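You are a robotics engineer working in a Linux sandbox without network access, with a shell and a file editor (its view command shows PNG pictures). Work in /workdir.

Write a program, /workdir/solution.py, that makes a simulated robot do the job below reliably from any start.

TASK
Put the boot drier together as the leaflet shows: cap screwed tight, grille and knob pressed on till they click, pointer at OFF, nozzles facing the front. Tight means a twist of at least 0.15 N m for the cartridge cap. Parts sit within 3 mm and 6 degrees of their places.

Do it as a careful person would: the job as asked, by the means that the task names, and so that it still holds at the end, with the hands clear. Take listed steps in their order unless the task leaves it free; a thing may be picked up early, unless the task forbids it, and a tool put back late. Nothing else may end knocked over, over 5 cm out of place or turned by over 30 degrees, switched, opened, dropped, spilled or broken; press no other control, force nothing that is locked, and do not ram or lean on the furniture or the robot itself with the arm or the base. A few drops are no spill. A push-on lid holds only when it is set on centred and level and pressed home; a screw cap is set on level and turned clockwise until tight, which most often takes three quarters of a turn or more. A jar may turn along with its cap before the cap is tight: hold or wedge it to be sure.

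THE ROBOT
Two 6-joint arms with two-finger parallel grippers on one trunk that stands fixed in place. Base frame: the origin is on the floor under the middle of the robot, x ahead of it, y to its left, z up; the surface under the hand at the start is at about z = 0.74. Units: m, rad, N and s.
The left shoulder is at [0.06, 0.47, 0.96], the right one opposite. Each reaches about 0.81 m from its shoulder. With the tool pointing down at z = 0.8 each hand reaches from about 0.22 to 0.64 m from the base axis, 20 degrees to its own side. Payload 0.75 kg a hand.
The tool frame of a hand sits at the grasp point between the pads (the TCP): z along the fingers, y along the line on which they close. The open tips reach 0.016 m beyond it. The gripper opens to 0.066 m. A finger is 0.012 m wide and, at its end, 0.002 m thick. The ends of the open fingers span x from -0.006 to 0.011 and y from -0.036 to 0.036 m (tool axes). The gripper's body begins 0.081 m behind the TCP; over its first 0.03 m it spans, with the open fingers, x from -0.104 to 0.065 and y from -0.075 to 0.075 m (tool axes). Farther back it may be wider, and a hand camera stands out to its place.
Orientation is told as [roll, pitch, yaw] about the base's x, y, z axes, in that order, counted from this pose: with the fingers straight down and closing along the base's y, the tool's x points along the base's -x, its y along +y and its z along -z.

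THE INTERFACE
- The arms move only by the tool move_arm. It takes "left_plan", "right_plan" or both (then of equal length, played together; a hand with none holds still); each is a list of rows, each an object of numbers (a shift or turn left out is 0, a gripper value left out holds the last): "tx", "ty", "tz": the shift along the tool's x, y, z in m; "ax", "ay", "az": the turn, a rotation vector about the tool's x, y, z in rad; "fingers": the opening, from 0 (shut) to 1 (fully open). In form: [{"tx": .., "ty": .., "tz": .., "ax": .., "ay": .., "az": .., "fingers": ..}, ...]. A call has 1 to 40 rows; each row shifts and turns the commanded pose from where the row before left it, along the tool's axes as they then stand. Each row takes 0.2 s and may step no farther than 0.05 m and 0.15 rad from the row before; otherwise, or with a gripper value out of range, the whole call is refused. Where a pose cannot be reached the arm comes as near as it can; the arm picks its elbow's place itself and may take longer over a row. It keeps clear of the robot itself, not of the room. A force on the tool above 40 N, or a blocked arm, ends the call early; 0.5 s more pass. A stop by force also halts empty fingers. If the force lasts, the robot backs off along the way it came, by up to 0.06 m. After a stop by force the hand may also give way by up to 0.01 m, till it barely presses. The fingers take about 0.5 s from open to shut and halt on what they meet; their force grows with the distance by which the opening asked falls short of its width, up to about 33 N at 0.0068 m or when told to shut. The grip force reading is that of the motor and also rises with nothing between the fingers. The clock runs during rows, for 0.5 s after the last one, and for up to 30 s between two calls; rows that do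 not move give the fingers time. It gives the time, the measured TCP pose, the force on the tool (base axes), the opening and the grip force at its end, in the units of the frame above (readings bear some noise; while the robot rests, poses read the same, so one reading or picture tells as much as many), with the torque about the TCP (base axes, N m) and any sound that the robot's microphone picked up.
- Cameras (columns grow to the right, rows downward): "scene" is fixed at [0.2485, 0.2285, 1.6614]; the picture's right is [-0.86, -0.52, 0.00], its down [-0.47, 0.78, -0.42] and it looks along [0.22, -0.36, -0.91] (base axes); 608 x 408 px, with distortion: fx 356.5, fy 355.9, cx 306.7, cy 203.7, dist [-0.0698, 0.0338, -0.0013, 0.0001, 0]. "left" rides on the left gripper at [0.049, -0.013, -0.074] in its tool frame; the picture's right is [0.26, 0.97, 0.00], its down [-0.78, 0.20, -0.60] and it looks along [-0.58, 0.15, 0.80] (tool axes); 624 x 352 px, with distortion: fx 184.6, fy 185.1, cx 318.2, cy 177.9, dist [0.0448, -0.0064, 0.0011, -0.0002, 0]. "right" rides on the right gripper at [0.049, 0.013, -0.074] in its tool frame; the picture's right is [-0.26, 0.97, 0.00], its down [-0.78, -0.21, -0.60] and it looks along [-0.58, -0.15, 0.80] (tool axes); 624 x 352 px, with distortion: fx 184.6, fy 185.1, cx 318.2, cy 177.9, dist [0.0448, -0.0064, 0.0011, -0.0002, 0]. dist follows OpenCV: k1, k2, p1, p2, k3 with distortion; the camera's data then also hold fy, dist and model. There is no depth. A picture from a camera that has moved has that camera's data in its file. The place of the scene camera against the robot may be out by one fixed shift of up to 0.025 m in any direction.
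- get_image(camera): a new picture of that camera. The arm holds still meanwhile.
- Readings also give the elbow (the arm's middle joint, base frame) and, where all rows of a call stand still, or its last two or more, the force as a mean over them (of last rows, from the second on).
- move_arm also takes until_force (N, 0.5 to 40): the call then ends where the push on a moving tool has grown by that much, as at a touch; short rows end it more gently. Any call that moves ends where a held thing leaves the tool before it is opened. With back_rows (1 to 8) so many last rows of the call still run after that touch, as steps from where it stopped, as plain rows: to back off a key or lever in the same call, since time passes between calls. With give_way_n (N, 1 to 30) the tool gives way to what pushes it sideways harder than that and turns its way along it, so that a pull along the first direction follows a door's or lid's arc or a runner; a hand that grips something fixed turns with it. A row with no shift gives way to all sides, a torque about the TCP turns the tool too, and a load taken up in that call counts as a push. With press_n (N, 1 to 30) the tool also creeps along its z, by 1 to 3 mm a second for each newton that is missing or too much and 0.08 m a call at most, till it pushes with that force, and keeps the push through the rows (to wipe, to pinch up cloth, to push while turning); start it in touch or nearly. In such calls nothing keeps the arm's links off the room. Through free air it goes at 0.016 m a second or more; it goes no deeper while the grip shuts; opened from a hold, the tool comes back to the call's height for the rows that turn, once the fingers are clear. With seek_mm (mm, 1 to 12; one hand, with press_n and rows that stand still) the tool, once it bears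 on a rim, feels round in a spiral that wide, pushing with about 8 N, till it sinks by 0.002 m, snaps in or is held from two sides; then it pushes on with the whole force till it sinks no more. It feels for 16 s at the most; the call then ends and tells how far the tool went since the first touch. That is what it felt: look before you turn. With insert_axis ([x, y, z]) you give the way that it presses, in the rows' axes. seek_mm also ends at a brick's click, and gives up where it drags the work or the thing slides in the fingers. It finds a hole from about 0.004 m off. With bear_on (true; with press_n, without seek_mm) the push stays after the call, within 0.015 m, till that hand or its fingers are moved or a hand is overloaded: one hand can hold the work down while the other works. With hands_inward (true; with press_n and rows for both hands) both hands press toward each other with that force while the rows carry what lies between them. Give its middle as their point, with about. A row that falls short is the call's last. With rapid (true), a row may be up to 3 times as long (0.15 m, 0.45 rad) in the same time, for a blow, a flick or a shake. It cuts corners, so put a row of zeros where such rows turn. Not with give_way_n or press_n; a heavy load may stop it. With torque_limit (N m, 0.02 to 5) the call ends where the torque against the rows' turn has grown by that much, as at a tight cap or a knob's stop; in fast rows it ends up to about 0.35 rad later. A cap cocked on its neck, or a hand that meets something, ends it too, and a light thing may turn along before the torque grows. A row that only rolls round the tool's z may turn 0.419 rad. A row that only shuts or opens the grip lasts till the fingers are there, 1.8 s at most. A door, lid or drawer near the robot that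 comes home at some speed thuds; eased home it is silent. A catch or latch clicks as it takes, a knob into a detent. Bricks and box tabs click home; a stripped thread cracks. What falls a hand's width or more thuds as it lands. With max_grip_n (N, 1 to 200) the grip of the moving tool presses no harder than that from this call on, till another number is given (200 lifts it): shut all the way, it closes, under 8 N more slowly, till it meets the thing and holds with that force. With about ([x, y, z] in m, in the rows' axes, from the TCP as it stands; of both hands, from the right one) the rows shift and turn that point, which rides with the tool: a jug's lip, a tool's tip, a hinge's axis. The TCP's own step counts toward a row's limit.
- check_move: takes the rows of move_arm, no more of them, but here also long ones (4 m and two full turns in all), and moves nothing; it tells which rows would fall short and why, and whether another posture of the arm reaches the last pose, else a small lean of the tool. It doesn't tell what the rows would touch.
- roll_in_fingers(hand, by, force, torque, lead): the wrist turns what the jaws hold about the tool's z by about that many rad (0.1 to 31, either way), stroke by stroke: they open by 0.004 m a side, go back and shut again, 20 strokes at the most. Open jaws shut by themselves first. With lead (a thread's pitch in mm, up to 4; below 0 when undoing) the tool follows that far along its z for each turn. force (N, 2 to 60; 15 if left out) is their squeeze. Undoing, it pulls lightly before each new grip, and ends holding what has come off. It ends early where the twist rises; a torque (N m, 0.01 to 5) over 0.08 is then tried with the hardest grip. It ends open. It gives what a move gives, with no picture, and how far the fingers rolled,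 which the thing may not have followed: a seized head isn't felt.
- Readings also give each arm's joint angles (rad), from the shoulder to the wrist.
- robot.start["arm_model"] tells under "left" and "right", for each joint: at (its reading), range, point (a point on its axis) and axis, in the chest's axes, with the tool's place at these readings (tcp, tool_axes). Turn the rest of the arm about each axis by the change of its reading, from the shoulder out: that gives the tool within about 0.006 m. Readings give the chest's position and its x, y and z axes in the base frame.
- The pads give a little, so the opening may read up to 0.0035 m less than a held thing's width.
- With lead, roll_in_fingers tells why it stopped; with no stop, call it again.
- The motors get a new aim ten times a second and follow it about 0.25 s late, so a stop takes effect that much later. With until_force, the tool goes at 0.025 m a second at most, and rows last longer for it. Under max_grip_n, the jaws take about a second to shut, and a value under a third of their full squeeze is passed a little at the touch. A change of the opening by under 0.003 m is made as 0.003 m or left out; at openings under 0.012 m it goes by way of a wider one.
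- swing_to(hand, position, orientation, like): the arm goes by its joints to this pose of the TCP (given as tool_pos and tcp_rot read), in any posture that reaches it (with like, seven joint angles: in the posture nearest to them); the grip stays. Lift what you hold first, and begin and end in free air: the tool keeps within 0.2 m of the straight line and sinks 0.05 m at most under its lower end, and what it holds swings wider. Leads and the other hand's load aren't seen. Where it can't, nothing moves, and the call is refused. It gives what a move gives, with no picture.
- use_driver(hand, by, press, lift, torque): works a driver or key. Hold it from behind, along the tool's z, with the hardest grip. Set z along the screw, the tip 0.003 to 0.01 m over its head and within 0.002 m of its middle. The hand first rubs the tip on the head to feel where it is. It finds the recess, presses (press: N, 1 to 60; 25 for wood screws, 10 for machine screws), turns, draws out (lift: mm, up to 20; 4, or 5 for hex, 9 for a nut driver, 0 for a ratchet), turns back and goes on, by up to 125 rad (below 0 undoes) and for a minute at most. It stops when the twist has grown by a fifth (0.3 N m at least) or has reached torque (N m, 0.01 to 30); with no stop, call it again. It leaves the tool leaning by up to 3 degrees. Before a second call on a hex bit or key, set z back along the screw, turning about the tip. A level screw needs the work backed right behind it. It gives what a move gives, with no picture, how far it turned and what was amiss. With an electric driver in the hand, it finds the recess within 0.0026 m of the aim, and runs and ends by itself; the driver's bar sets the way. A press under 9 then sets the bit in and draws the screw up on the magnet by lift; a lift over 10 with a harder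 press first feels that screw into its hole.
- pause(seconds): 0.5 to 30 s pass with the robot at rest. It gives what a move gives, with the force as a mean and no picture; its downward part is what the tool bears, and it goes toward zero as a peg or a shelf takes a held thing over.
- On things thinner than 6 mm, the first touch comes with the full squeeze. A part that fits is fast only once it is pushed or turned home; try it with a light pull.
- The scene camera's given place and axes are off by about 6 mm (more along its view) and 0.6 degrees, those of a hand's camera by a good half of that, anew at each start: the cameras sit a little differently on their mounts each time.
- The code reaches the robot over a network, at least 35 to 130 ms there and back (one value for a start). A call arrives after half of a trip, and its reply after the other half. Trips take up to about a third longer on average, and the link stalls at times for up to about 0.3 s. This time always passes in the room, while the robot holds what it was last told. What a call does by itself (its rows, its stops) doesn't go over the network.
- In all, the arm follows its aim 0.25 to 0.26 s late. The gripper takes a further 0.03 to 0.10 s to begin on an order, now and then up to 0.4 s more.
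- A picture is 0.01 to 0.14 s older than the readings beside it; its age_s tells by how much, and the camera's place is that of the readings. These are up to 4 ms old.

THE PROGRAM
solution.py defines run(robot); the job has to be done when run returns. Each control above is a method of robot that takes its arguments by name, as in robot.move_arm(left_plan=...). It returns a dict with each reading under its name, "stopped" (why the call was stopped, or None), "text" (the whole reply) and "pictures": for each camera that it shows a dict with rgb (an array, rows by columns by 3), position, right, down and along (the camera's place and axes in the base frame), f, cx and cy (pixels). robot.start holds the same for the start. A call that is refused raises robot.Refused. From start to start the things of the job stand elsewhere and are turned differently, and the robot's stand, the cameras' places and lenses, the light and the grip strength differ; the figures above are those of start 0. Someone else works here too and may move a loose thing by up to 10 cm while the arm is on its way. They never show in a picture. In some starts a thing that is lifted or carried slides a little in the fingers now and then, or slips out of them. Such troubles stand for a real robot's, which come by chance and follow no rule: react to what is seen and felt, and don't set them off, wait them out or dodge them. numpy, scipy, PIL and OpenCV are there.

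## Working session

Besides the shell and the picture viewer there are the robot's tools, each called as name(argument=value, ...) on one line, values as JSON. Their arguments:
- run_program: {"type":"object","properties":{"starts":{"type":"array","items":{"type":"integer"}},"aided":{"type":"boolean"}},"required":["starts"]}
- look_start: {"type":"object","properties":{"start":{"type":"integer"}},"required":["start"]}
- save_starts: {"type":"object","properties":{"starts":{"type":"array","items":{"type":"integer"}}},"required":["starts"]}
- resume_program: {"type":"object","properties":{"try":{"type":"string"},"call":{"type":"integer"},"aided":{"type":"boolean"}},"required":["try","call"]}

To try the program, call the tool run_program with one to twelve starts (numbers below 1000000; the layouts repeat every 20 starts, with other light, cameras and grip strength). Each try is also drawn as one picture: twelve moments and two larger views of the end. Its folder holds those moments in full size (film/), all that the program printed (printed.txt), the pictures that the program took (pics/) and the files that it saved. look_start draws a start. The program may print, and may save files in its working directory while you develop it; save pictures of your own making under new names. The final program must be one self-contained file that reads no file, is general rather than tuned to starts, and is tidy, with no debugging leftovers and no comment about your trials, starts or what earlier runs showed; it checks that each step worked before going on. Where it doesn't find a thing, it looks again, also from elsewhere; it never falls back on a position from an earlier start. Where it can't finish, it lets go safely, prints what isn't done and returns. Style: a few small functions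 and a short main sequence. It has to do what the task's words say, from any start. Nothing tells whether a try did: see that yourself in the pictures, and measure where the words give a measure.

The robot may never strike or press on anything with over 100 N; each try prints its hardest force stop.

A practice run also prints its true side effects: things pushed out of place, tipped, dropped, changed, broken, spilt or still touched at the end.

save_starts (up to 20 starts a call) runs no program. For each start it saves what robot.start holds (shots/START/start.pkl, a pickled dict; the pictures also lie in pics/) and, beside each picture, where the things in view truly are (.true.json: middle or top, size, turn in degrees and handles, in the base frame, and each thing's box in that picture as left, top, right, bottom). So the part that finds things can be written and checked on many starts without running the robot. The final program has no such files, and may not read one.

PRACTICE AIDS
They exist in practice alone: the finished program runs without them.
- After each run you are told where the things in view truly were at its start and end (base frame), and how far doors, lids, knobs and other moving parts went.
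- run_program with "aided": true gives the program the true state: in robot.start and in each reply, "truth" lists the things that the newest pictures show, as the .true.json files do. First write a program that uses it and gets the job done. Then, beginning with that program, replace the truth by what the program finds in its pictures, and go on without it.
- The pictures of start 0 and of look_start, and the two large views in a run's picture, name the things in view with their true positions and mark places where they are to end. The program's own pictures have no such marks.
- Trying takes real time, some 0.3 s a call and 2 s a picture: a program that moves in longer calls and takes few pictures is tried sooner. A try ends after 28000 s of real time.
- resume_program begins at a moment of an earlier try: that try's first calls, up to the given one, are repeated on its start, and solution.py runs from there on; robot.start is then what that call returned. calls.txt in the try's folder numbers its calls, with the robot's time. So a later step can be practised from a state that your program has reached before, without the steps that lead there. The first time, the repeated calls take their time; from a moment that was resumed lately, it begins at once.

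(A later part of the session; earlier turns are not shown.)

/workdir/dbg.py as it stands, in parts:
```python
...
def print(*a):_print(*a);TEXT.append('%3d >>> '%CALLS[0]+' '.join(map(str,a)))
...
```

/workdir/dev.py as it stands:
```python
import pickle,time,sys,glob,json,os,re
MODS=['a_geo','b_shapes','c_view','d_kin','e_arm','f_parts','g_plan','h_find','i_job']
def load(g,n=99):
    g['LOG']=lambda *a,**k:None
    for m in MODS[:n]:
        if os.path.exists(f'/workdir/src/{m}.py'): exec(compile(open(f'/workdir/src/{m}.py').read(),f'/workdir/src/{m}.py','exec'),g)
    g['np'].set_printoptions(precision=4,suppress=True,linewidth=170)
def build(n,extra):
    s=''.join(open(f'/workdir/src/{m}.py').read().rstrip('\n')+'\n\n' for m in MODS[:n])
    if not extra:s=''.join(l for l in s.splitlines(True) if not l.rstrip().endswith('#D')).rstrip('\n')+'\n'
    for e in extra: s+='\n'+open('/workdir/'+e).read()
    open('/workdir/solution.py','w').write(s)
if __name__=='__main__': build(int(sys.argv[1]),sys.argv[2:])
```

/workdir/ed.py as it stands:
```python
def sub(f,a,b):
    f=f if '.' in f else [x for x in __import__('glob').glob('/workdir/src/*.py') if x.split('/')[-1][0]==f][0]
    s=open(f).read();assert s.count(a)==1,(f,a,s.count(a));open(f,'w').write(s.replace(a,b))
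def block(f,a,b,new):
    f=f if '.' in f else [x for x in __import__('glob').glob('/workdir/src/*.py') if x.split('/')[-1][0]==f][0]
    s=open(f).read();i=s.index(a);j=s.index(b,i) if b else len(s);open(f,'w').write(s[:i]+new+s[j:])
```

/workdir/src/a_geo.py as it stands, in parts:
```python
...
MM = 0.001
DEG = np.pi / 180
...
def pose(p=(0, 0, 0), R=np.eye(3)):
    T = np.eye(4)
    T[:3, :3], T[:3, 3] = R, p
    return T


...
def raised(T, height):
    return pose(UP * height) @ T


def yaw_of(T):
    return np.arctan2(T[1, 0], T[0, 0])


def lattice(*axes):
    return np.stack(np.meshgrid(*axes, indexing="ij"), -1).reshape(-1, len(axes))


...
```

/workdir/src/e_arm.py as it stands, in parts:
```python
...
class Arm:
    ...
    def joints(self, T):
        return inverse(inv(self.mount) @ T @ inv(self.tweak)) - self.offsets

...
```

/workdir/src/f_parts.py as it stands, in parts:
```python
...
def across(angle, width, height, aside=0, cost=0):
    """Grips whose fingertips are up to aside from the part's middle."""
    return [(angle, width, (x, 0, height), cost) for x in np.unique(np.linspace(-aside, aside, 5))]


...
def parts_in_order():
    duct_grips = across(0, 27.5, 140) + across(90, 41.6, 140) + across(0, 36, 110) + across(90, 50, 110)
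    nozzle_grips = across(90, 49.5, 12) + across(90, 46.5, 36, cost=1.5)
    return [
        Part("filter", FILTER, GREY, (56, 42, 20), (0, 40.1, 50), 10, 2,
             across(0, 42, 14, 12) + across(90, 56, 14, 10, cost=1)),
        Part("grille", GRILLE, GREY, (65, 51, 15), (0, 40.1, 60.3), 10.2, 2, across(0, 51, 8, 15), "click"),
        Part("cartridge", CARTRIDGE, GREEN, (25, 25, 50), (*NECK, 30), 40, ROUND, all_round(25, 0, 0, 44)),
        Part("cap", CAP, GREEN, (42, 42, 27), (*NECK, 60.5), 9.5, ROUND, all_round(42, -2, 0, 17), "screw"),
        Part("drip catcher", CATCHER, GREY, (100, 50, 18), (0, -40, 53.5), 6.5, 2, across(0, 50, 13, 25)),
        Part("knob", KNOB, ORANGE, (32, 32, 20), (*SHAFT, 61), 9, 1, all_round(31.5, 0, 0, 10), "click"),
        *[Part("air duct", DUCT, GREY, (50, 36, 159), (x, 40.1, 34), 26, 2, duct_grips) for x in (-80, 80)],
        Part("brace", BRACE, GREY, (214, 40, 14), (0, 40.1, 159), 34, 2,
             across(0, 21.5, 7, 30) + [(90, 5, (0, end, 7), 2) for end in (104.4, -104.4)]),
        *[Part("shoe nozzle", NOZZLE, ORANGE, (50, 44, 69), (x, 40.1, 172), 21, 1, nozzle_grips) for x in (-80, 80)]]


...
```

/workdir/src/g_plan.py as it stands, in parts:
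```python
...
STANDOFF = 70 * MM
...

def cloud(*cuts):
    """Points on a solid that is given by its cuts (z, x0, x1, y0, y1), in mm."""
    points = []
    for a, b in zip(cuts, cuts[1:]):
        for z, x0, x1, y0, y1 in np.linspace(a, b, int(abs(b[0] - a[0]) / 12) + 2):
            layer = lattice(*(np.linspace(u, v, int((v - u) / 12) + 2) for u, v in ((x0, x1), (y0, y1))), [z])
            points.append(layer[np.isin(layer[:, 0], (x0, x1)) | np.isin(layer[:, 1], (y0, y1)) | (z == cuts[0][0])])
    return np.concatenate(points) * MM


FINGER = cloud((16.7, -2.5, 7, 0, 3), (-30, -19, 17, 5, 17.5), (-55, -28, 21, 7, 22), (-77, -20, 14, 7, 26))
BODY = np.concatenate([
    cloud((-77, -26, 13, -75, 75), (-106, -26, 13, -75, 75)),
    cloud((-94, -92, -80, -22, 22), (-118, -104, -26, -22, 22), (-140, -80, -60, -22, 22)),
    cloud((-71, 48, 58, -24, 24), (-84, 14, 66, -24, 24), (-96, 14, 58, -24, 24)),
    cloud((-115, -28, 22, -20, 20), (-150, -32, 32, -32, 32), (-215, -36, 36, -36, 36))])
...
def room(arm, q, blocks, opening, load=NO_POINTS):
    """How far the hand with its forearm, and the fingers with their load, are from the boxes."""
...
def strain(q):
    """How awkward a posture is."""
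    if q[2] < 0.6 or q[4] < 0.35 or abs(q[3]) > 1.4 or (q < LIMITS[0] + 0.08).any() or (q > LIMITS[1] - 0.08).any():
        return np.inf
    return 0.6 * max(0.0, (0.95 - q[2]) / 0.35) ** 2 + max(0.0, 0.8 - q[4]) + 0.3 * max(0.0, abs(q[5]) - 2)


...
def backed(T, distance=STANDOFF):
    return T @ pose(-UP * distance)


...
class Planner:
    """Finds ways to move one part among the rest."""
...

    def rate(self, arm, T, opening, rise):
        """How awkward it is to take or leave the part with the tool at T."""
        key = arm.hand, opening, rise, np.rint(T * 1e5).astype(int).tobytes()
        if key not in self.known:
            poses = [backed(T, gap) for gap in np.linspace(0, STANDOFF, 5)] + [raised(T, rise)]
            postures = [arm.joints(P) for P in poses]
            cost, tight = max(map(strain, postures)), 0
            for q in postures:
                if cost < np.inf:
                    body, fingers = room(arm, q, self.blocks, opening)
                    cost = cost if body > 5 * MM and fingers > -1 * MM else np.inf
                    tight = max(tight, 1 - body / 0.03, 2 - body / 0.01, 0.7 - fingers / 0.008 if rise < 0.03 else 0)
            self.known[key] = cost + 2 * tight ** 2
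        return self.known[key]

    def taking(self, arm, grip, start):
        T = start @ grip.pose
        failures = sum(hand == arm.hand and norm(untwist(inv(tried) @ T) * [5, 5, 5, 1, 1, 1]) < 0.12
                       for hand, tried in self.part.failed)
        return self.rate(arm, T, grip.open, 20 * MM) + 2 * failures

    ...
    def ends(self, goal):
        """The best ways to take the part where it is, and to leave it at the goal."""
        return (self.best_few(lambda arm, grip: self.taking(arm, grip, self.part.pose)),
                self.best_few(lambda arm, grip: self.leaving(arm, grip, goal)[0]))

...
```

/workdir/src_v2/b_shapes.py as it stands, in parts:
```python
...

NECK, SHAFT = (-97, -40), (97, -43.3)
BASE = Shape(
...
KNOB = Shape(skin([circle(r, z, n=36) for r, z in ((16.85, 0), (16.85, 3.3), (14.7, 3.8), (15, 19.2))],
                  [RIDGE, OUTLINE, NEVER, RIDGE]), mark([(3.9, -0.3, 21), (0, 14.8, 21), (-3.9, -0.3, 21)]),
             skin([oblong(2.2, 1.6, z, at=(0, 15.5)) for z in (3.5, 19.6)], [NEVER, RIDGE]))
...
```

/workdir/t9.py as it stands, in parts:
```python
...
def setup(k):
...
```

```bash
cd /workdir && cat src/i_job.py; cat t9.py
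```

```text
# ---------------------------------------------------------------- getting about and looking

def travel(arm, scene, q):
    """Takes the hand, and what it holds, to the posture q by a clear way."""
    load = apply(arm.held, arm.part.corners) if arm.part else NO_POINTS
    path = route(arm, arm.q, q, scene.blocks(arm.part), arm.opening, load)
    insist(arm, arm.follow(path) if path else "there is no clear way")


def insist(arm, stopped):
    """Makes sure that a move went through and that the hand still holds its part."""
    if arm.part and arm.opening < max(arm.grip.width - 5 * MM, 1.5 * MM):
        part, arm.part = arm.part, None
        part.pose = arm.tool() @ arm.held
        part.lose()
        raise Trouble("the " + part.name + " is not in the fingers")
    if stopped:
        raise Trouble("the " + arm.hand + " hand stopped: " + stopped)


def resting(arm):
    return np.array([-0.25 * arm.side, -0.55, 1.75, 0, 1.85, -0.25 * arm.side])


def make_way(arms, scene, busy=None):
    for arm in arms:
        if arm is not busy and np.abs(arm.q - resting(arm)).max() > 0.15:
            travel(arm, scene, resting(arm))


def look_at(arms, scene, point, yaw):
    """A view of a point of the bench from about that direction; None if no hand gets there."""
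    blocks = scene.blocks()
    for height, turn, lean, arm in itertools.product((0.17, 0.22, 0.28), (0, 30, -30), (0, 15, -15),
                                                     sorted(arms, key=lambda arm: arm.side * point[0])):
        q = arm.joints(facing(*point[:2], yaw + turn, lean, height))
        if strain(q) < 1 and min(room(arm, q, blocks, WIDE)) > 25 * MM and route(arm, arm.q, q, blocks, arm.opening):
            try:
                make_way(arms, scene, arm)
                travel(arm, scene, q)
                return arm.look()
            except Trouble as trouble:
                print("Looking from elsewhere:", trouble)
                return None


def search(arms, scene, views):
    """Looks for the parts whose place is not known: where they were last, then all over the bench."""
    last = [(part.lost_at, yaw) for part in scene.parts if part.lost_at is not None for yaw in (0, 80, -80)]
    everywhere = [(point, yaw) for yaw in (0, 80) for point in lattice(span(0.24, 0.16), (-0.11, 0.11))]
    for k, (point, yaw) in enumerate(last + everywhere):
        if all(part.pose is not None for part in scene.parts):
            return
        view = look_at(arms, scene, point, yaw)
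        views = views[-13:] + [view] * bool(view)
        if len(views) > 1:
            find_missing(views, scene)


def survey(arms, scene):
    """Calibrates both arms and finds the leaflet and the parts."""
    views = []
    for arm in arms:
        arm.follow([resting(arm)])
    for arm in arms:
        views += tour(arm)
        arm.follow([resting(arm)])
    front = np.mean([apply(arm.mount @ inv(arm.shoulder), [0.165, 0, BENCH]) for arm in arms], 0)
    scene.stand = flat(*front[:2], np.arctan2(*(arms[1].mount - arms[0].mount)[1::-1, 3]))
    scene.leaflet = find_leaflet(views, scene)
    find_missing(views, scene)
    search(arms, scene, views)
    scene.mark_front()


def sight_part(view, scene, part, reach):
    """Corrects the part's pose by a close view; it is lost if the view doesn't show it there."""
    screens, turns = scene.screens(part), span(8 * DEG if part.turns < ROUND else 0, 4 * DEG)
    guesses = likely_poses([view], part.shape, [flat(*part.pose[:2, 3], turn) @ pose(part.pose[:3, 3] * UP, part.pose[:3, :3])
                                                for turn in turns], lattice(span(reach, MM), span(reach, MM), [0]), screens, blur=1.2)
    fit = best_fit(view, part.shape, guesses, [0.01, 0.01, MM, 0.005, 0.005, 0.2 if len(turns) > 1 else 1e-3], screens)
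    LOG('   sight %.2f %d' % (fit.score, fit.count), fm(inv(part.pose) @ fit.pose), pic=(view, part, fit.pose, 'sight'))  #D
    if fit.count > 25:
        if fit.score < 0.45:
            part.lose()
            raise Trouble("the " + part.name + " is no longer where it was")
        part.pose = fit.pose


def sight_load(view, arm):
    """Corrects where the part sits in the fingers."""
    shape, T, pinch = arm.part.shape, arm.tool() @ arm.held, arm.grip.pinch
    spin = 0.15 if shape is KNOB else 0.02
    fit = Fit(view, shape, T, [1.5 * MM, 2 * MM, MM, 0.015, 0.015, spin], pivot=pinch, reaches=(6, 4, 3, 2, 2))
    tipped = [T @ pinch @ pose(R=rot(1, angle)) @ inv(pinch) for angle in span(20 * DEG, 5 * DEG)]
    slides = lattice(span(12 * MM, 1.5 * MM), [0], span(12 * MM, 1.5 * MM)) @ (T @ pinch)[:3, :3].T
    slid = best_fit(view, shape, likely_poses([view], shape, tipped, slides), [4 * MM, MM, 4 * MM, 0.02, 0.1, spin],
                    pivot=pinch)
    LOG('   held %.2f %d' % (fit.score, fit.count), fm(inv(T @ pinch) @ fit.pose @ pinch), 'slid %.2f %d' % (slid.score, slid.count), fm(inv(T @ pinch) @ slid.pose @ pinch), '!SLID' * (slid.score > fit.score + 0.06), pic=(view, arm.part, fit.pose, 'held'))  #D
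    arm.held = inv(arm.tool()) @ (slid if slid.score > fit.score + 0.06 else fit).pose


def sight_drier(view, scene, part, T):
    """The drier's pose by a close view, most exact at the place of the part, which is now at T."""
    about, shape = pose(part.place[:3, 3] + UP * part.depth), scene.assembly()
    screens = np.concatenate([apply(T, part.shape.triangles), scene.screens(part, fitted=False)])
    guesses = likely_poses([view], shape, [scene.drier], lattice(*[span(4 * MM, MM)] * 3), screens, blur=1.0)
    fit = best_fit(view, shape, [scene.drier] + guesses, [2 * MM] * 3 + [0.008] * 3, screens, pivot=about)
    LOG('   drier %.2f %d' % (fit.score, fit.count), fm(inv(scene.drier @ about) @ fit.pose @ about))  #D
    if fit.score < 0.5 and fit.count > 60:
        guesses = [scene.drier @ flat(0, 0, yaw) for yaw in span(12 * DEG, 2 * DEG)]
        likely = likely_poses([view], shape, guesses, lattice(span(0.1, 3 * MM), span(0.1, 3 * MM), [0]), screens)
        moved = best_fit(view, shape, likely, [0.01, 0.01, 2 * MM, 0.008, 0.008, 0.1], screens, pivot=about)
        LOG('   !drier moved? %.2f %d' % (moved.score, moved.count), fm(inv(scene.drier) @ moved.pose))  #D
        if moved.score > fit.score + 0.15:
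            fit = moved
            scene.move_drier(flat(*fit.pose[:2, 3], yaw_of(fit.pose)))
    return fit.pose


def offset_from_place(view, scene, part, place):
    """Finds a part near a place on the drier; gives its shifts and turns from that place."""
    home = sight_drier(view, scene, part, part.pose) @ place
    screens, shifts = scene.screens(part), lattice(*[span(6 * MM, 1.5 * MM)] * 2, span(part.depth + 2 * MM, 2 * MM))
    spin = 0.1 if part.turns < ROUND else 1e-3
    fit = Fit(view, part.shape, home, [MM] * 3 + [0.015, 0.015, spin], screens)
    other = best_fit(view, part.shape, likely_poses([view], part.shape, [home], shifts, screens) + [home],
                     [4 * MM] * 3 + [0.1, 0.1, spin], screens, reaches=(6, 4, 3, 2, 2))
    LOG('   after %.2f %d' % (fit.score, fit.count), fm(inv(home) @ fit.pose), 'other %.2f %d' % (other.score, other.count), fm(inv(home) @ other.pose), pic=(view, part, fit.pose, 'after'))  #D
    fit = other if other.score > fit.score + 0.1 else fit
    part.pose = fit.pose
    return untwist(inv(home) @ fit.pose) if fit.score > 0.4 else np.full(6, np.inf)


def in_place(arm, scene, part, high=0.0, turn=5 * DEG):
    """Whether the part is in its place, or that high above it; in doubt it looks again from farther off."""
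    for again in (False, True):
        if again:
            arm.line(backed(arm.tool(), 25 * MM))
        off = offset_from_place(arm.look(), scene, part, raised(part.place, high))
        if norm(off[:2]) < 3 * MM and off[2] < 2.5 * MM and norm(off[3:5]) < 4.5 * DEG and abs(off[5]) < turn:
            return True
    return False


# ---------------------------------------------------------------- handling a part

def take(arm, scene, part, grip):
    """Closes in on the part in short steps, looking before each, then grips and lifts it."""
    arm.jaws(grip.open)
    travel(arm, scene, arm.joints(backed(part.pose @ grip.pose)))
    for gap, reach in ((52, 12), (34, 4), (16, 4), (0, 4)):
        sight_part(arm.look(), scene, part, reach * MM)
        T = backed(part.pose @ grip.pose, gap * MM)
        insist(arm, arm.line(T) if gap else arm.settle(T, backed(T, 10 * MM), (2.5 * MM, 2 * MM), TIP))
        LOG('   at', gap, arm.miss(T) * 1000)  #D
    if norm(arm.miss(T, TIP)) > 6 * MM:
        raise Trouble("the hand doesn't get to the " + part.name)
    arm.jaws(0)
    LOG('   shut %.1f of %.1f' % (arm.opening / MM, grip.width / MM))  #D
    if not arm.holds(grip):
        arm.jaws(grip.open)
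        part.lose()
        raise Trouble("the fingers missed the " + part.name)
    pinch = apply(inv(part.pose @ grip.pinch), apply(arm.tool(), TIP))
    centred = pose((part.pose @ grip.pinch)[:3, 1] * pinch[1]) @ part.pose
    arm.part, arm.grip, arm.held = part, grip, inv(arm.tool()) @ centred
    insist(arm, arm.line(raised(arm.tool(), 20 * MM + part.depth * on_drier(part.pose))))


def draw_back(arm):
    """Opens the fingers a little and draws them back."""
    arm.jaws(arm.grip.width + 12 * MM)
    arm.line(backed(arm.tool()))


def let_go(arm):
    arm.part.pose, arm.part = arm.tool() @ arm.held, None
    draw_back(arm)


def height(arm, seat):
    """How far the part's foot is above where it would be with the tool at seat."""
    return arm.miss(seat, arm.held[:3, 3])[2]


def lower(arm, seat):
    """Lowers the part till it bears on something."""
    if height(arm, seat) > 7 * MM:
        arm.line(raised(seat, 4 * MM), 4 * MM, touching=True)
    arm.push(4, 4)
    LOG('   lower %.1f' % (height(arm, seat) / MM), arm.reply[arm.hand + '_wrist_force'])  #D
    insist(arm, None)


def set_down(arm, scene, goal):
    """Stands the part on the bench."""
    part = arm.part
    travel(arm, scene, arm.joints(raised(goal, 25 * MM) @ inv(arm.held)))
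    sight_load(arm.look(), arm)
    T = goal @ inv(arm.held)
    insist(arm, arm.settle(raised(T, 7 * MM), raised(T, 17 * MM), (4 * MM, 3 * MM)))
    lower(arm, T)
    let_go(arm)
    part.pose = flat(*part.pose[:2, 3], yaw_of(part.pose))
    sight_part(arm.look(), scene, part, 12 * MM)


def sight_seat(arm, scene):
    """The tool's pose with the held part home in its place, by a new look at both."""
    view, part = arm.look(), arm.part
    sight_load(view, arm)
    return sight_drier(view, scene, part, arm.tool() @ arm.held) @ part.place @ inv(arm.held)


def insert(arm, scene):
    """Brings the part over its place and feels it in; gives the tool's pose with the part home."""
    part = arm.part
    clear = part.depth + (23 if part.fastening == "screw" else 11) * MM
    travel(arm, scene, arm.joints(raised(scene.drier @ part.place, clear + 14 * MM) @ inv(arm.held)))
    seat = sight_seat(arm, scene)
    for _ in range(4):
        insist(arm, arm.line(raised(seat, clear)))
        seat = sight_seat(arm, scene)
        rim = raised(seat, part.depth)
        insist(arm, arm.settle(raised(rim, 3 * MM), raised(rim, 12 * MM), (0.8 * MM, 4 * MM), arm.held[:3, 3]))
        arm.line(raised(rim, -6 * MM), 3 * MM, touching=True, until_force=22)
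        LOG('   dip', arm.miss(rim, arm.held[:3, 3]) * 1000, arm.reply[arm.hand + '_wrist_force'])  #D
        if height(arm, rim) > -2.5 * MM:
            arm.push(8, seek_mm=4)
            LOG('   seek', arm.miss(rim, arm.held[:3, 3]) * 1000)  #D
        insist(arm, None)
        if height(arm, rim) < -2.5 * MM:
            if not part.fastening:
                lower(arm, seat)
            if part.fastening or height(arm, seat) < part.depth / 2:
                return seat
    raise Trouble("the " + part.name + " doesn't go in")


# ---------------------------------------------------------------- fastening

TWIST = 0.25  # N m; the cap is tight from 0.15 on


def press(arm, forces):
    """Presses down harder each time till something clicks."""
    for force in forces:
        if not arm.clicked:
            arm.push(force, 6)
            LOG('   press', force, arm.tool()[:3, 3] * 1000, arm.reply[arm.hand + '_wrist_force'], arm.clicked)  #D
    arm.push(2)


def straighten(arm, scene):
    """Turns the held part, loose in its place, till it points the right way."""
    for _ in range(3):
        home, now = sight_seat(arm, scene) @ arm.held, arm.tool() @ arm.held
        askew = yaw_of(inv(home) @ now)
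        LOG('   askew %.1f' % (askew / DEG), fm(inv(home) @ now))  #D
        if abs(askew) < 1.5 * DEG or arm.clicked:
            return
        arm.line(now @ flat(0, 0, -askew) @ inv(arm.held), touching=True)


def press_on_top(arms, scene, part):
    """Presses the loose part with shut fingertips on its middle; gives the arm that did it."""
    arm, grip = Planner(arms, scene, part).pressing()
    LOG('   on top', arm.hand, grip.desc)  #D
    make_way(arms, scene, arm)
    travel(arm, scene, arm.joints(backed(part.pose @ grip.pose, 50 * MM)))
    if not in_place(arm, scene, part, high=2 * MM, turn=(2.5 if part.turns == 1 else 4) * DEG):
        raise Trouble("the " + part.name + " doesn't sit right for pressing")
    T, arm.clicked = part.pose @ grip.pose, False
    arm.jaws(0)
    insist(arm, arm.settle(T, raised(T, 10 * MM), (1.2 * MM, 3 * MM), TIP))
    LOG('   from', arm.tool()[:3, 3] * 1000)  #D
    press(arm, (14, 22, 30, 30))
    arm.line(backed(T))
    arm.jaws(WIDE)
    return arm


def click_home(arms, arm, scene):
    """Presses the part on till it clicks: in the grip as hard as that holds, then from above."""
    part = arm.part
    for forces in ([6], [12], [18]) if part.shape is KNOB else ([14, 22, 30],):
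        if not arm.clicked:
            straighten(arm, scene)
            press(arm, forces)
    let_go(arm)
    if not arm.clicked:
        part.pose = scene.drier @ part.place
        arm = press_on_top(arms, scene, part)
    if not arm.clicked:
        in_place(arm, scene, part)
        raise Trouble("the " + part.name + " doesn't click")
    return arm


def stroke(arm, scene, part, angle):
    """Takes a new hold on the cap, looking for it if the last hold failed, and turns it clockwise."""
    for _ in range(3):
        if not arm.holds(arm.grip):
            draw_back(arm)
            part.pose = sight_drier(arm.look(), scene, part, part.pose) @ part.place
        start = part.pose @ flat(0, 0, angle / 2) @ arm.grip.pose
        arm.jaws(arm.grip.width + 14 * MM)
        arm.follow([arm.joints(raised(start, 10 * MM))])
        arm.settle(start, raised(start, 10 * MM), (1.5 * MM, 3.5 * MM))
        arm.jaws(0)
        if arm.holds(arm.grip):
            return arm.roll(angle, TWIST if angle > 0 else 4 * TWIST)
    raise Trouble("the fingers don't get hold of the " + part.name)


def screw_tight(arm, scene, seat):
    """Turns the cap till it stands up to the twist in two holds; a cap that doesn't get down is undone."""
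    part, arm.part = arm.part, None
    part.pose, part.amiss = seat @ arm.held, True
    turned, stops = arm.roll(STROKE / 2, TWIST) if seat[2, 2] < -np.cos(2.5 * DEG) else (0, 0)
    for _ in range(9):
        if stops < 2:
            turn, stopped = stroke(arm, scene, part, 0.4 if stops else STROKE)
            turned, stops = turned + turn, (stops + 1) * stopped
    draw_back(arm)
    if not (in_place(arm, scene, part) and stops == 2):
        for _ in range(min(int(turned / STROKE) + 2, 5)):
            stroke(arm, scene, part, -STROKE)
        draw_back(arm)
        in_place(arm, scene, part)
        part.amiss = False
        raise Trouble("the " + part.name + " doesn't screw down")
    part.amiss = False


def fit_part(arms, arm, scene):
    """Puts the held part in its place, fastens it, and checks it."""
    part, arm.clicked = arm.part, False
    seat = insert(arm, scene)
    if part.fastening == "screw":
        screw_tight(arm, scene, seat)
    elif part.fastening == "click":
        part.amiss = not in_place(click_home(arms, arm, scene), scene, part, turn=6 * DEG)
    else:
        let_go(arm)
        if not in_place(arm, scene, part):
            raise Trouble("the " + part.name + " is not in its place")
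    part.pose, part.fitted = scene.drier @ part.place, True


# ---------------------------------------------------------------- the job

def put_aside(arm, scene):
    """Stands the held part on a free place of the bench."""
    insist(arm, arm.line(raised(arm.tool(), arm.part.depth + 20 * MM)))
    planner, here = Planner([arm], scene, arm.part), arm.tool() @ arm.held
    for spot in planner.free_poses():
        cost, goal = planner.leaving(arm, arm.grip, spot)
        if cost < 3 and planner.passable(arm, arm.grip, raised(here, -20 * MM), goal):
            return set_down(arm, scene, goal)


def free_hand(arm, scene):
    """Puts down what the hand holds, and draws it back from what it is near."""
    if arm.part:
        with contextlib.suppress(Trouble):
            put_aside(arm, scene)
    if arm.part:
        arm.push(4)
        let_go(arm)
    if min(room(arm, arm.q, scene.blocks(), arm.opening)) < 20 * MM:
        arm.jaws(arm.opening + 6 * MM)
        arm.line(backed(arm.tool(), 50 * MM))


def carry_out(arms, scene, carry, twins):
    """Takes a part, and fits it or stands it on the bench."""
    arm, part, attempt = carry.arm, carry.part, carry.part.pose @ carry.grip.pose
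    LOG(part.name, arm.hand, carry.grip.desc, 'cost %.1f' % carry.cost, 'to', np.r_[carry.goal[:3, 3] * 1000, yaw_of(carry.goal) / DEG])  #D
    part.failed.append((arm.hand, attempt))
    make_way(arms, scene, arm)
    take(arm, scene, part, carry.grip)
    if on_drier(carry.goal):
        twin = min(twins, key=lambda twin: norm(apply(scene.drier, twin.place[:3, 3]) - carry.goal[:3, 3]))
        twin.place, part.place = part.place, inv(scene.drier) @ carry.goal
        fit_part(arms, arm, scene)
    else:
        set_down(arm, scene, carry.goal)
    part.failed.pop()


def assemble(arms, scene, name):
    """Fits the parts of that name; after a mishap it frees the hands, looks for what is lost, and goes on."""
    for _ in range(12):
        parts = [part for part in scene.parts if part.name == name and not (part.fitted or part.amiss)]
        if not parts:
            return
        if any(part.pose is None for part in parts):
            search(arms, scene, [])
        if any(part.pose is None for part in parts):
            raise Trouble("the " + name + " is not to be found")
        SNAP(arms, scene)  #D
        carry = next_carry(arms, scene, parts)
        try:
            carry_out(arms, scene, carry, parts)
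        except Trouble as trouble:
            print("Trying again:", trouble)
            SNAP(arms, scene)  #D
            for arm in arms:
                free_hand(arm, scene)
            search(arms, scene, [])
    raise Trouble("the " + name + " could not be fitted")


def withdraw(arm, scene):
    """Leaves the hand empty and clear of everything."""
    for _ in range(3):
        with contextlib.suppress(Trouble):
            free_hand(arm, scene)
            return make_way([arm], scene)


def run(robot):
    robot = Spy(robot)  #D
    arms, scene = [Arm(robot, hand) for hand in ("left", "right")], Scene()
    try:
        survey(arms, scene)
        for name in dict.fromkeys(part.name for part in scene.parts):
            assemble(arms, scene, name)
    except Trouble as trouble:
        print("Stopped:", trouble)
    finally:  #D
        DUMP(arms, scene)  #D
    for arm in arms:
        withdraw(arm, scene)
    undone = [part.name for part in scene.parts if not part.fitted or part.amiss]
    print("Not done: " + ", ".join(undone) if undone else "The boot drier is put together.")
from dev import *
load(globals(),9)
import truth
class FR:
    def __init__(s,k):s.start=pickle.load(open(f'shots/{k}/start.pkl','rb'))
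Arm.locate_eye=lambda s,p:None
KEY={'filter':'pleated air filter','grille':'filter grille','cartridge':'scent cartridge','cap':'cartridge cap','drip catcher':'drip catcher','knob':'timer knob','air duct':'air duct','brace':'duct brace','shoe nozzle':'shoe nozzle'}
def setup(k):
    r=FR(k);arms=[Arm(r,h) for h in('left','right')];T=truth.things(k);b=[t for t in T if t['name']=='boot drier base'][0]
    B=flat(*b['centre'][:2],b['yaw']*DEG)
    for a in arms:a.mount=inv(B)@a.mount;a.q=resting(a)
    P=lambda t,y=0:inv(B)@flat(*t['centre'][:2],(t['yaw']+y)*DEG)
    sc=Scene();lf=[t for t in T if t['name']=='leaflet']
    front=np.mean([apply(arm.mount@inv(arm.shoulder),[0.165,0,BENCH]) for arm in arms],0)
    sc.stand=flat(*front[:2],np.arctan2(*(arms[1].mount-arms[0].mount)[1::-1,3]))
    used=[]
    for p in sc.parts:
        c=sorted([t for t in T if t['name']==KEY[p.name] and t not in used],key=lambda t:-t['centre'][1])
        if c:p.pose=P(c[0],17 if p.name=='knob' else 0);used.append(c[0])
    sc.leaflet=P(lf[0])@flat(0,-0.0825) if lf else flat(0,0.19)
    sc.mark_front()
    return arms,sc
def show(c): return '%s %s%+d%s%s%s %.1f'%(c.part.name[:4].strip() if ' ' not in c.part.name else c.part.name.split()[1][:4],c.arm.hand[0],round(c.grip.lean/DEG),'*'*int(abs(c.grip.pinch[:2,3]).max()>0.003),'' if on_drier(c.goal) else ' VIA%d,%d'%tuple(c.goal[:2,3]*1000),'',c.cost)
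if __name__=='__main__':
  for k in map(int,sys.argv[1:]) if sys.argv[1:] else range(20):
    arms,sc=setup(k);s='%2d '%k;t=time.time()
    for p in sc.parts:
        if p.pose is None:s+='(no %s) '%p.name;p.pose=p.place;p.fitted=True
    for name in dict.fromkeys(p.name for p in sc.parts):
        for _ in range(6):
            parts=[p for p in sc.parts if p.name==name and not p.fitted]
            if not parts:break
            try:c=next_carry(arms,sc,parts)
            except Trouble:
                s+='NONE %s | '%name
                for p in parts:p.pose=p.place;p.fitted=True
                break
            if c.cost>1.5 or not on_drier(c.goal):s+=show(c)+' | '
            c.part.pose=c.goal
            if on_drier(c.goal):
                twin=min(parts,key=lambda tw:norm(tw.place[:3,3]-c.goal[:3,3]));twin.place=c.part.place;c.part.place=c.goal;c.part.fitted=True
    print(s,'%.0fs'%(time.time()-t),flush=True)
```

```bash
cd /workdir && rm -rf src_v3 && cp -r src src_v3 && cat > e15.py <<'EOF'
from ed import *
sub('i','([6], [12], [18]) if part.shape is KNOB','([6], [12]) if part.shape is KNOB')
sub('b','NECK, SHAFT = (-97, -40), (97, -43.3)','NECK, SHAFT = (-97, -40), (97.2, -44)')
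block('g','def cloud(','FINGER =','''def cloud(*cuts, layers=12):
    """Points on a solid that is given by its cuts (z, x0, x1, y0, y1), in layers so many mm apart."""
    points = []
    for a, b in zip(cuts, cuts[1:]):
        for z, x0, x1, y0, y1 in np.linspace(a, b, int(abs(b[0] - a[0]) / layers) + 2):
            layer = lattice(*(np.linspace(u, v, int((v - u) / 12) + 2) for u, v in ((x0, x1), (y0, y1))), [z])
            points.append(layer[np.isin(layer[:, 0], (x0, x1)) | np.isin(layer[:, 1], (y0, y1)) | (z == cuts[0][0])])
    return np.concatenate(points) * MM


''')
sub('g','''FINGER = cloud((16.7, -2.5, 7, 0, 3), (-30, -19, 17, 5, 17.5), (-55, -28, 21, 7, 22), (-77, -20, 14, 7, 26))''',
'''FINGER = np.concatenate([cloud((16.7, -2.5, 7, 0, 3), (-30, -19, 17, 5, 17.5), layers=4),
                         cloud((-30, -19, 17, 5, 17.5), (-55, -28, 21, 7, 22), (-77, -20, 14, 7, 26))])''')
block('g','    def rate(self','    def taking(','''    def rate(self, arm, T, opening, rise, taking=False):
        """How awkward it is to leave the part with the tool at T, or to take it, which needs more room."""
        key = arm.hand, opening, rise, taking, np.rint(T * 1e5).astype(int).tobytes()
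        if key not in self.known:
            poses = [backed(T, gap) for gap in np.linspace(0, STANDOFF, 5)] + [raised(T, rise)]
            postures = [arm.joints(P) for P in poses]
            cost, tight = max(map(strain, postures)), 0
            for q in postures:
                if cost < np.inf:
                    body, fingers = np.array(room(arm, q, self.blocks, opening)) / MM
                    cost = cost if body > 5 and fingers > (-3 if taking else -1) else np.inf
                    tight = max(tight, 1 - body / 30, 2 - body / 10, taking * max(0.7 - fingers / 8, 1 - fingers / 3))
            self.known[key] = cost + 2 * tight ** 2
        return self.known[key]

''')
sub('g','return self.rate(arm, T, grip.open, 20 * MM) + 2 * failures','return self.rate(arm, T, grip.open, 20 * MM, taking=True) + 2 * failures')
sub('f','across(90, 46.5, 36, cost=1.5)','across(90, 46.5, 36, cost=1.5) + across(90, 44.5, 51, cost=2.5)')
EOF
python3 e15.py && python3 -c "
from dev import *
load(globals(),9)
print(FINGER.shape,BODY.shape)
"
(python3 t9.py 0 1 2 3 4 5 6 7 8 9 > o1.txt 2>&1 &) ; python3 t9.py 10 11 12 13 14 15 16 17 18 19 > o2.txt 2>&1; sleep 45; cat o1.txt o2.txt
```

```text
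(179, 3) (665, 3)
 0 gril l-15* VIA-200,-120 1.6 | cap l-15 VIA-280,120 0.4 | brac r+22* 2.9 | nozz r-8 VIA240,100 0.5 |  35s
 1 (no cartridge) filt l+0* 7.0 | gril l-8 2.1 | brac l-8* VIA-280,60 2.9 |  21s
 2 filt r+22* 3.7 | brac r+0* VIA200,120 2.9 |  26s
 3 filt l-22* 1.6 | duct l-28 VIA-280,120 1.2 | brac r+22* 2.0 |  26s
 4 nozz r+8 VIA280,20 0.4 |  25s
 5 brac l+22 1.5 |  8s
 6 cap l-15 VIA-280,120 0.6 | brac l+0* VIA-280,120 3.1 |  17s
 7 gril l+0 VIA-160,-160 0.4 | duct l+35 1.7 | nozz l-15 VIA-280,-140 3.6 | nozz l-35 1.7 |  24s
 8 filt l-15* 1.5 | brac r+8* VIA280,-80 4.8 |  14s
 9 duct l+42 1.9 | nozz r+15 VIA280,-20 2.1 | nozz r-35 1.7 |  19s
10 brac l+0* VIA-280,0 2.6 | nozz r-22 2.7 |  47s
11 duct l+15 VIA-280,40 1.9 |  42s
12 filt l-15* 1.5 | brac l+0* VIA-280,-40 2.8 |  11s
13  7s
14 filt l-22* 1.9 | brac r-8* VIA280,0 2.8 | nozz l+0 VIA-240,20 0.6 | nozz r+22 3.4 |  62s
15 gril l-8* VIA-140,-140 1.0 | nozz l+0 VIA-220,-120 2.7 | nozz l-35 1.6 |  40s
16 brac r+8* VIA280,0 2.8 |  12s
17 gril l+35* 1.6 | cap l-8 VIA-280,-20 0.2 | brac r-22* 1.7 | nozz r-22 2.8 |  33s
18 brac l+0* VIA-220,-60 3.0 | nozz r+15 2.2 |  16s
19 gril l+28* 1.8 | cart l+35 1.6 | brac r-8 VIA160,-180 2.2 | brac r-35* 1.9 |  10s
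```

```bash
cd /workdir && cat > t32.py <<'EOF'
from t9 import *
arms,sc=setup(1)
for p in sc.parts:
    if p.pose is not None: print(p.name,(p.pose[:3,3]*1000).round(),round(yaw_of(p.pose)/DEG))
    else: p.pose=p.place;p.fitted=True
p=sc.parts[0]
pl=Planner(arms,sc,p)
for c,g,a in pl.ends(p.place)[0][:10]:
    T=p.pose@g.pose
    print(round(c,1),a.hand,g.desc,np.array([room(a,a.joints(backed(T,x)),pl.blocks,g.open) for x in (0,0.0175,0.035)]).ravel()*1000)
EOF
python3 t32.py; ls runs | tail -30; grep -h "filter" runs/024_start101/log.txt | head
```

```text
filter [-291. -131.    0.] -179
grille [-200.  -58.    0.] 13
cap [-279.   81.    0.] -112
drip catcher [229. -43.   0.] -163
knob [ 204. -155.    0.] -68
air duct [-293.  -29.    0.] -88
air duct [258. 134.   0.] -50
brace [-111. -131.    0.] 2
shoe nozzle [-192.   27.    0.] -136
shoe nozzle [219.  40.   0.] 5
7.0 left angle 90 w 56 h 14 aside 10 ahead 0 lean 0 open 64 [22.7741 -1.1277 22.7741  3.0521 22.7741  8.1903]
7.1 left angle 90 w 56 h 14 aside 5 ahead 0 lean 0 open 64 [17.7749 -1.215  17.7749  2.9799 17.7749 13.1873]
7.2 left angle 90 w 56 h 14 aside 0 ahead 0 lean 0 open 64 [12.7757 -1.3022 12.7757  2.9084 12.7757 15.1337]
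7.4 left angle 90 w 56 h 14 aside -5 ahead 0 lean 0 open 64 [ 7.7764 -1.3895  7.7764  2.8379  7.7764 15.6955]
7.5 left angle 90 w 56 h 14 aside 10 ahead 0 lean 0 open 66 [22.7741 -2.1275 22.7741  2.288  22.7741  8.1554]
7.7 left angle 90 w 56 h 14 aside 5 ahead 0 lean 0 open 66 [17.7749 -2.2148 17.7749  2.2302 17.7749 13.1524]
7.8 left angle 90 w 56 h 14 aside 0 ahead 0 lean 0 open 66 [12.7757 -2.3021 12.7757  2.1743 12.7757 15.0988]
8.1 left angle 90 w 56 h 14 aside -5 ahead 0 lean 0 open 66 [ 7.7764 -2.3893  7.7764  2.1206  7.7764 15.5031]
020_start66
020_start67
020_start68
020_start69
020_start70
020_start71
021_start69
022_start69
023_start80
023_start82
023_start84
023_start86
023_start89
023_start93
023_start94
023_start95
023_start96
023_start97
024_start101
024_start103
024_start105
024_start107
024_start108
024_start110
024_start111
024_start112
024_start114
024_start115
024_start118
024_start119
 32   find filter 0.78 [-293.4 -130.6   -0.1 -178.8]
 52 filter left angle 180 w 42 h 14 aside 6 ahead 0 lean 0 open 50 cost 3.2 to [  0.   40.1  50.  180. ]
```

```bash
cd /workdir && cat >> t32.py <<'EOF'
print(sc.stand[:3,3],yaw_of(sc.stand)/DEG)
a=arms[0]
for g in pl.grips:
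    if g.width<0.05 and abs(g.lean)<0.3 and abs(g.pinch[0,3])<0.001:
        T=p.pose@g.pose
        print(g.desc,round(pl.taking(a,g,p.pose),1),round(strain(a.joints(T)),1),np.array([room(a,a.joints(backed(T,x)),pl.blocks,g.open) for x in (0,0.0175)]).ravel()*1000)
EOF
python3 t32.py | tail -22; cp src/g_plan.py /tmp/g_new.py; cp src_v3/g_plan.py src/g_plan.py; python3 t9.py 1; cp /tmp/g_new.py src/g_plan.py
```

```text
8.1 left angle 90 w 56 h 14 aside -5 ahead 0 lean 0 open 66 [ 7.7764 -2.3893  7.7764  2.1206  7.7764 15.5031]
[ 0.0514 -0.2059  0.    ] -1.0000000000000087
angle 0 w 42 h 14 aside 0 ahead 0 lean 0 open 58 inf 0.5 [ 1.8803 -6.8751  1.8803 -3.4121]
angle 180 w 42 h 14 aside 0 ahead 0 lean 0 open 58 inf 0.4 [ 1.8367 -6.5087  1.8367 -3.0864]
angle 0 w 42 h 14 aside 0 ahead 0 lean 8 open 58 inf 0.5 [ 1.7633 -6.124   1.8058 -3.2357]
angle 0 w 42 h 14 aside 0 ahead 0 lean -8 open 58 inf inf [-7.836  -7.25   -2.1089 -5.421 ]
angle 180 w 42 h 14 aside 0 ahead 0 lean 8 open 58 inf inf [ 1.7415 -6.8871  1.7459 -5.0408]
angle 180 w 42 h 14 aside 0 ahead 0 lean -8 open 58 inf 0.3 [ 2.0571 -6.1197  2.0996 -3.1942]
angle 0 w 42 h 14 aside 0 ahead 0 lean 15 open 58 inf 0.4 [ 1.9632 -5.7809  2.0422 -3.2169]
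angle 0 w 42 h 14 aside 0 ahead 0 lean -15 open 58 inf inf [-22.0528  -7.5578 -14.7147  -5.7525]
angle 180 w 42 h 14 aside 0 ahead 0 lean 15 open 58 inf inf [ 1.7654 -7.2038  1.7634 -5.3817]
angle 180 w 42 h 14 aside 0 ahead 0 lean -15 open 58 inf 0.2 [ 2.2497 -7.2783  2.3288 -3.1764]
angle 0 w 42 h 14 aside 0 ahead 0 lean 0 open 50 inf 0.5 [ 1.8803 -2.8775  1.8803 -1.0184]
angle 180 w 42 h 14 aside 0 ahead 0 lean 0 open 50 inf 0.4 [ 1.8367 -2.5111  1.8367 -0.6345]
angle 0 w 42 h 14 aside 0 ahead 0 lean 8 open 50 inf 0.5 [ 1.7633 -2.485   1.8058  0.0359]
angle 0 w 42 h 14 aside 0 ahead 0 lean -8 open 50 inf inf [-7.836  -3.2524 -2.1089 -1.4234]
angle 180 w 42 h 14 aside 0 ahead 0 lean 8 open 50 inf inf [ 1.7415 -2.8895  1.7459 -1.0433]
angle 180 w 42 h 14 aside 0 ahead 0 lean -8 open 50 inf 0.3 [ 2.0571 -2.216   2.0996 -0.1311]
angle 0 w 42 h 14 aside 0 ahead 0 lean 15 open 50 inf 0.4 [ 1.9632 -2.8784  2.0422  0.4503]
angle 0 w 42 h 14 aside 0 ahead 0 lean -15 open 50 inf inf [-22.0528  -7.2783 -14.7147  -1.755 ]
angle 180 w 42 h 14 aside 0 ahead 0 lean 15 open 50 inf inf [ 1.7654 -3.2062  1.7634 -1.3842]
angle 180 w 42 h 14 aside 0 ahead 0 lean -15 open 50 inf 0.2 [ 2.2497 -7.2783  2.3288 -0.222 ]
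 1 (no cartridge) filt l+0* 3.0 | gril l+0* 1.5 | brac l-8* VIA-280,60 2.9 |  14s
```

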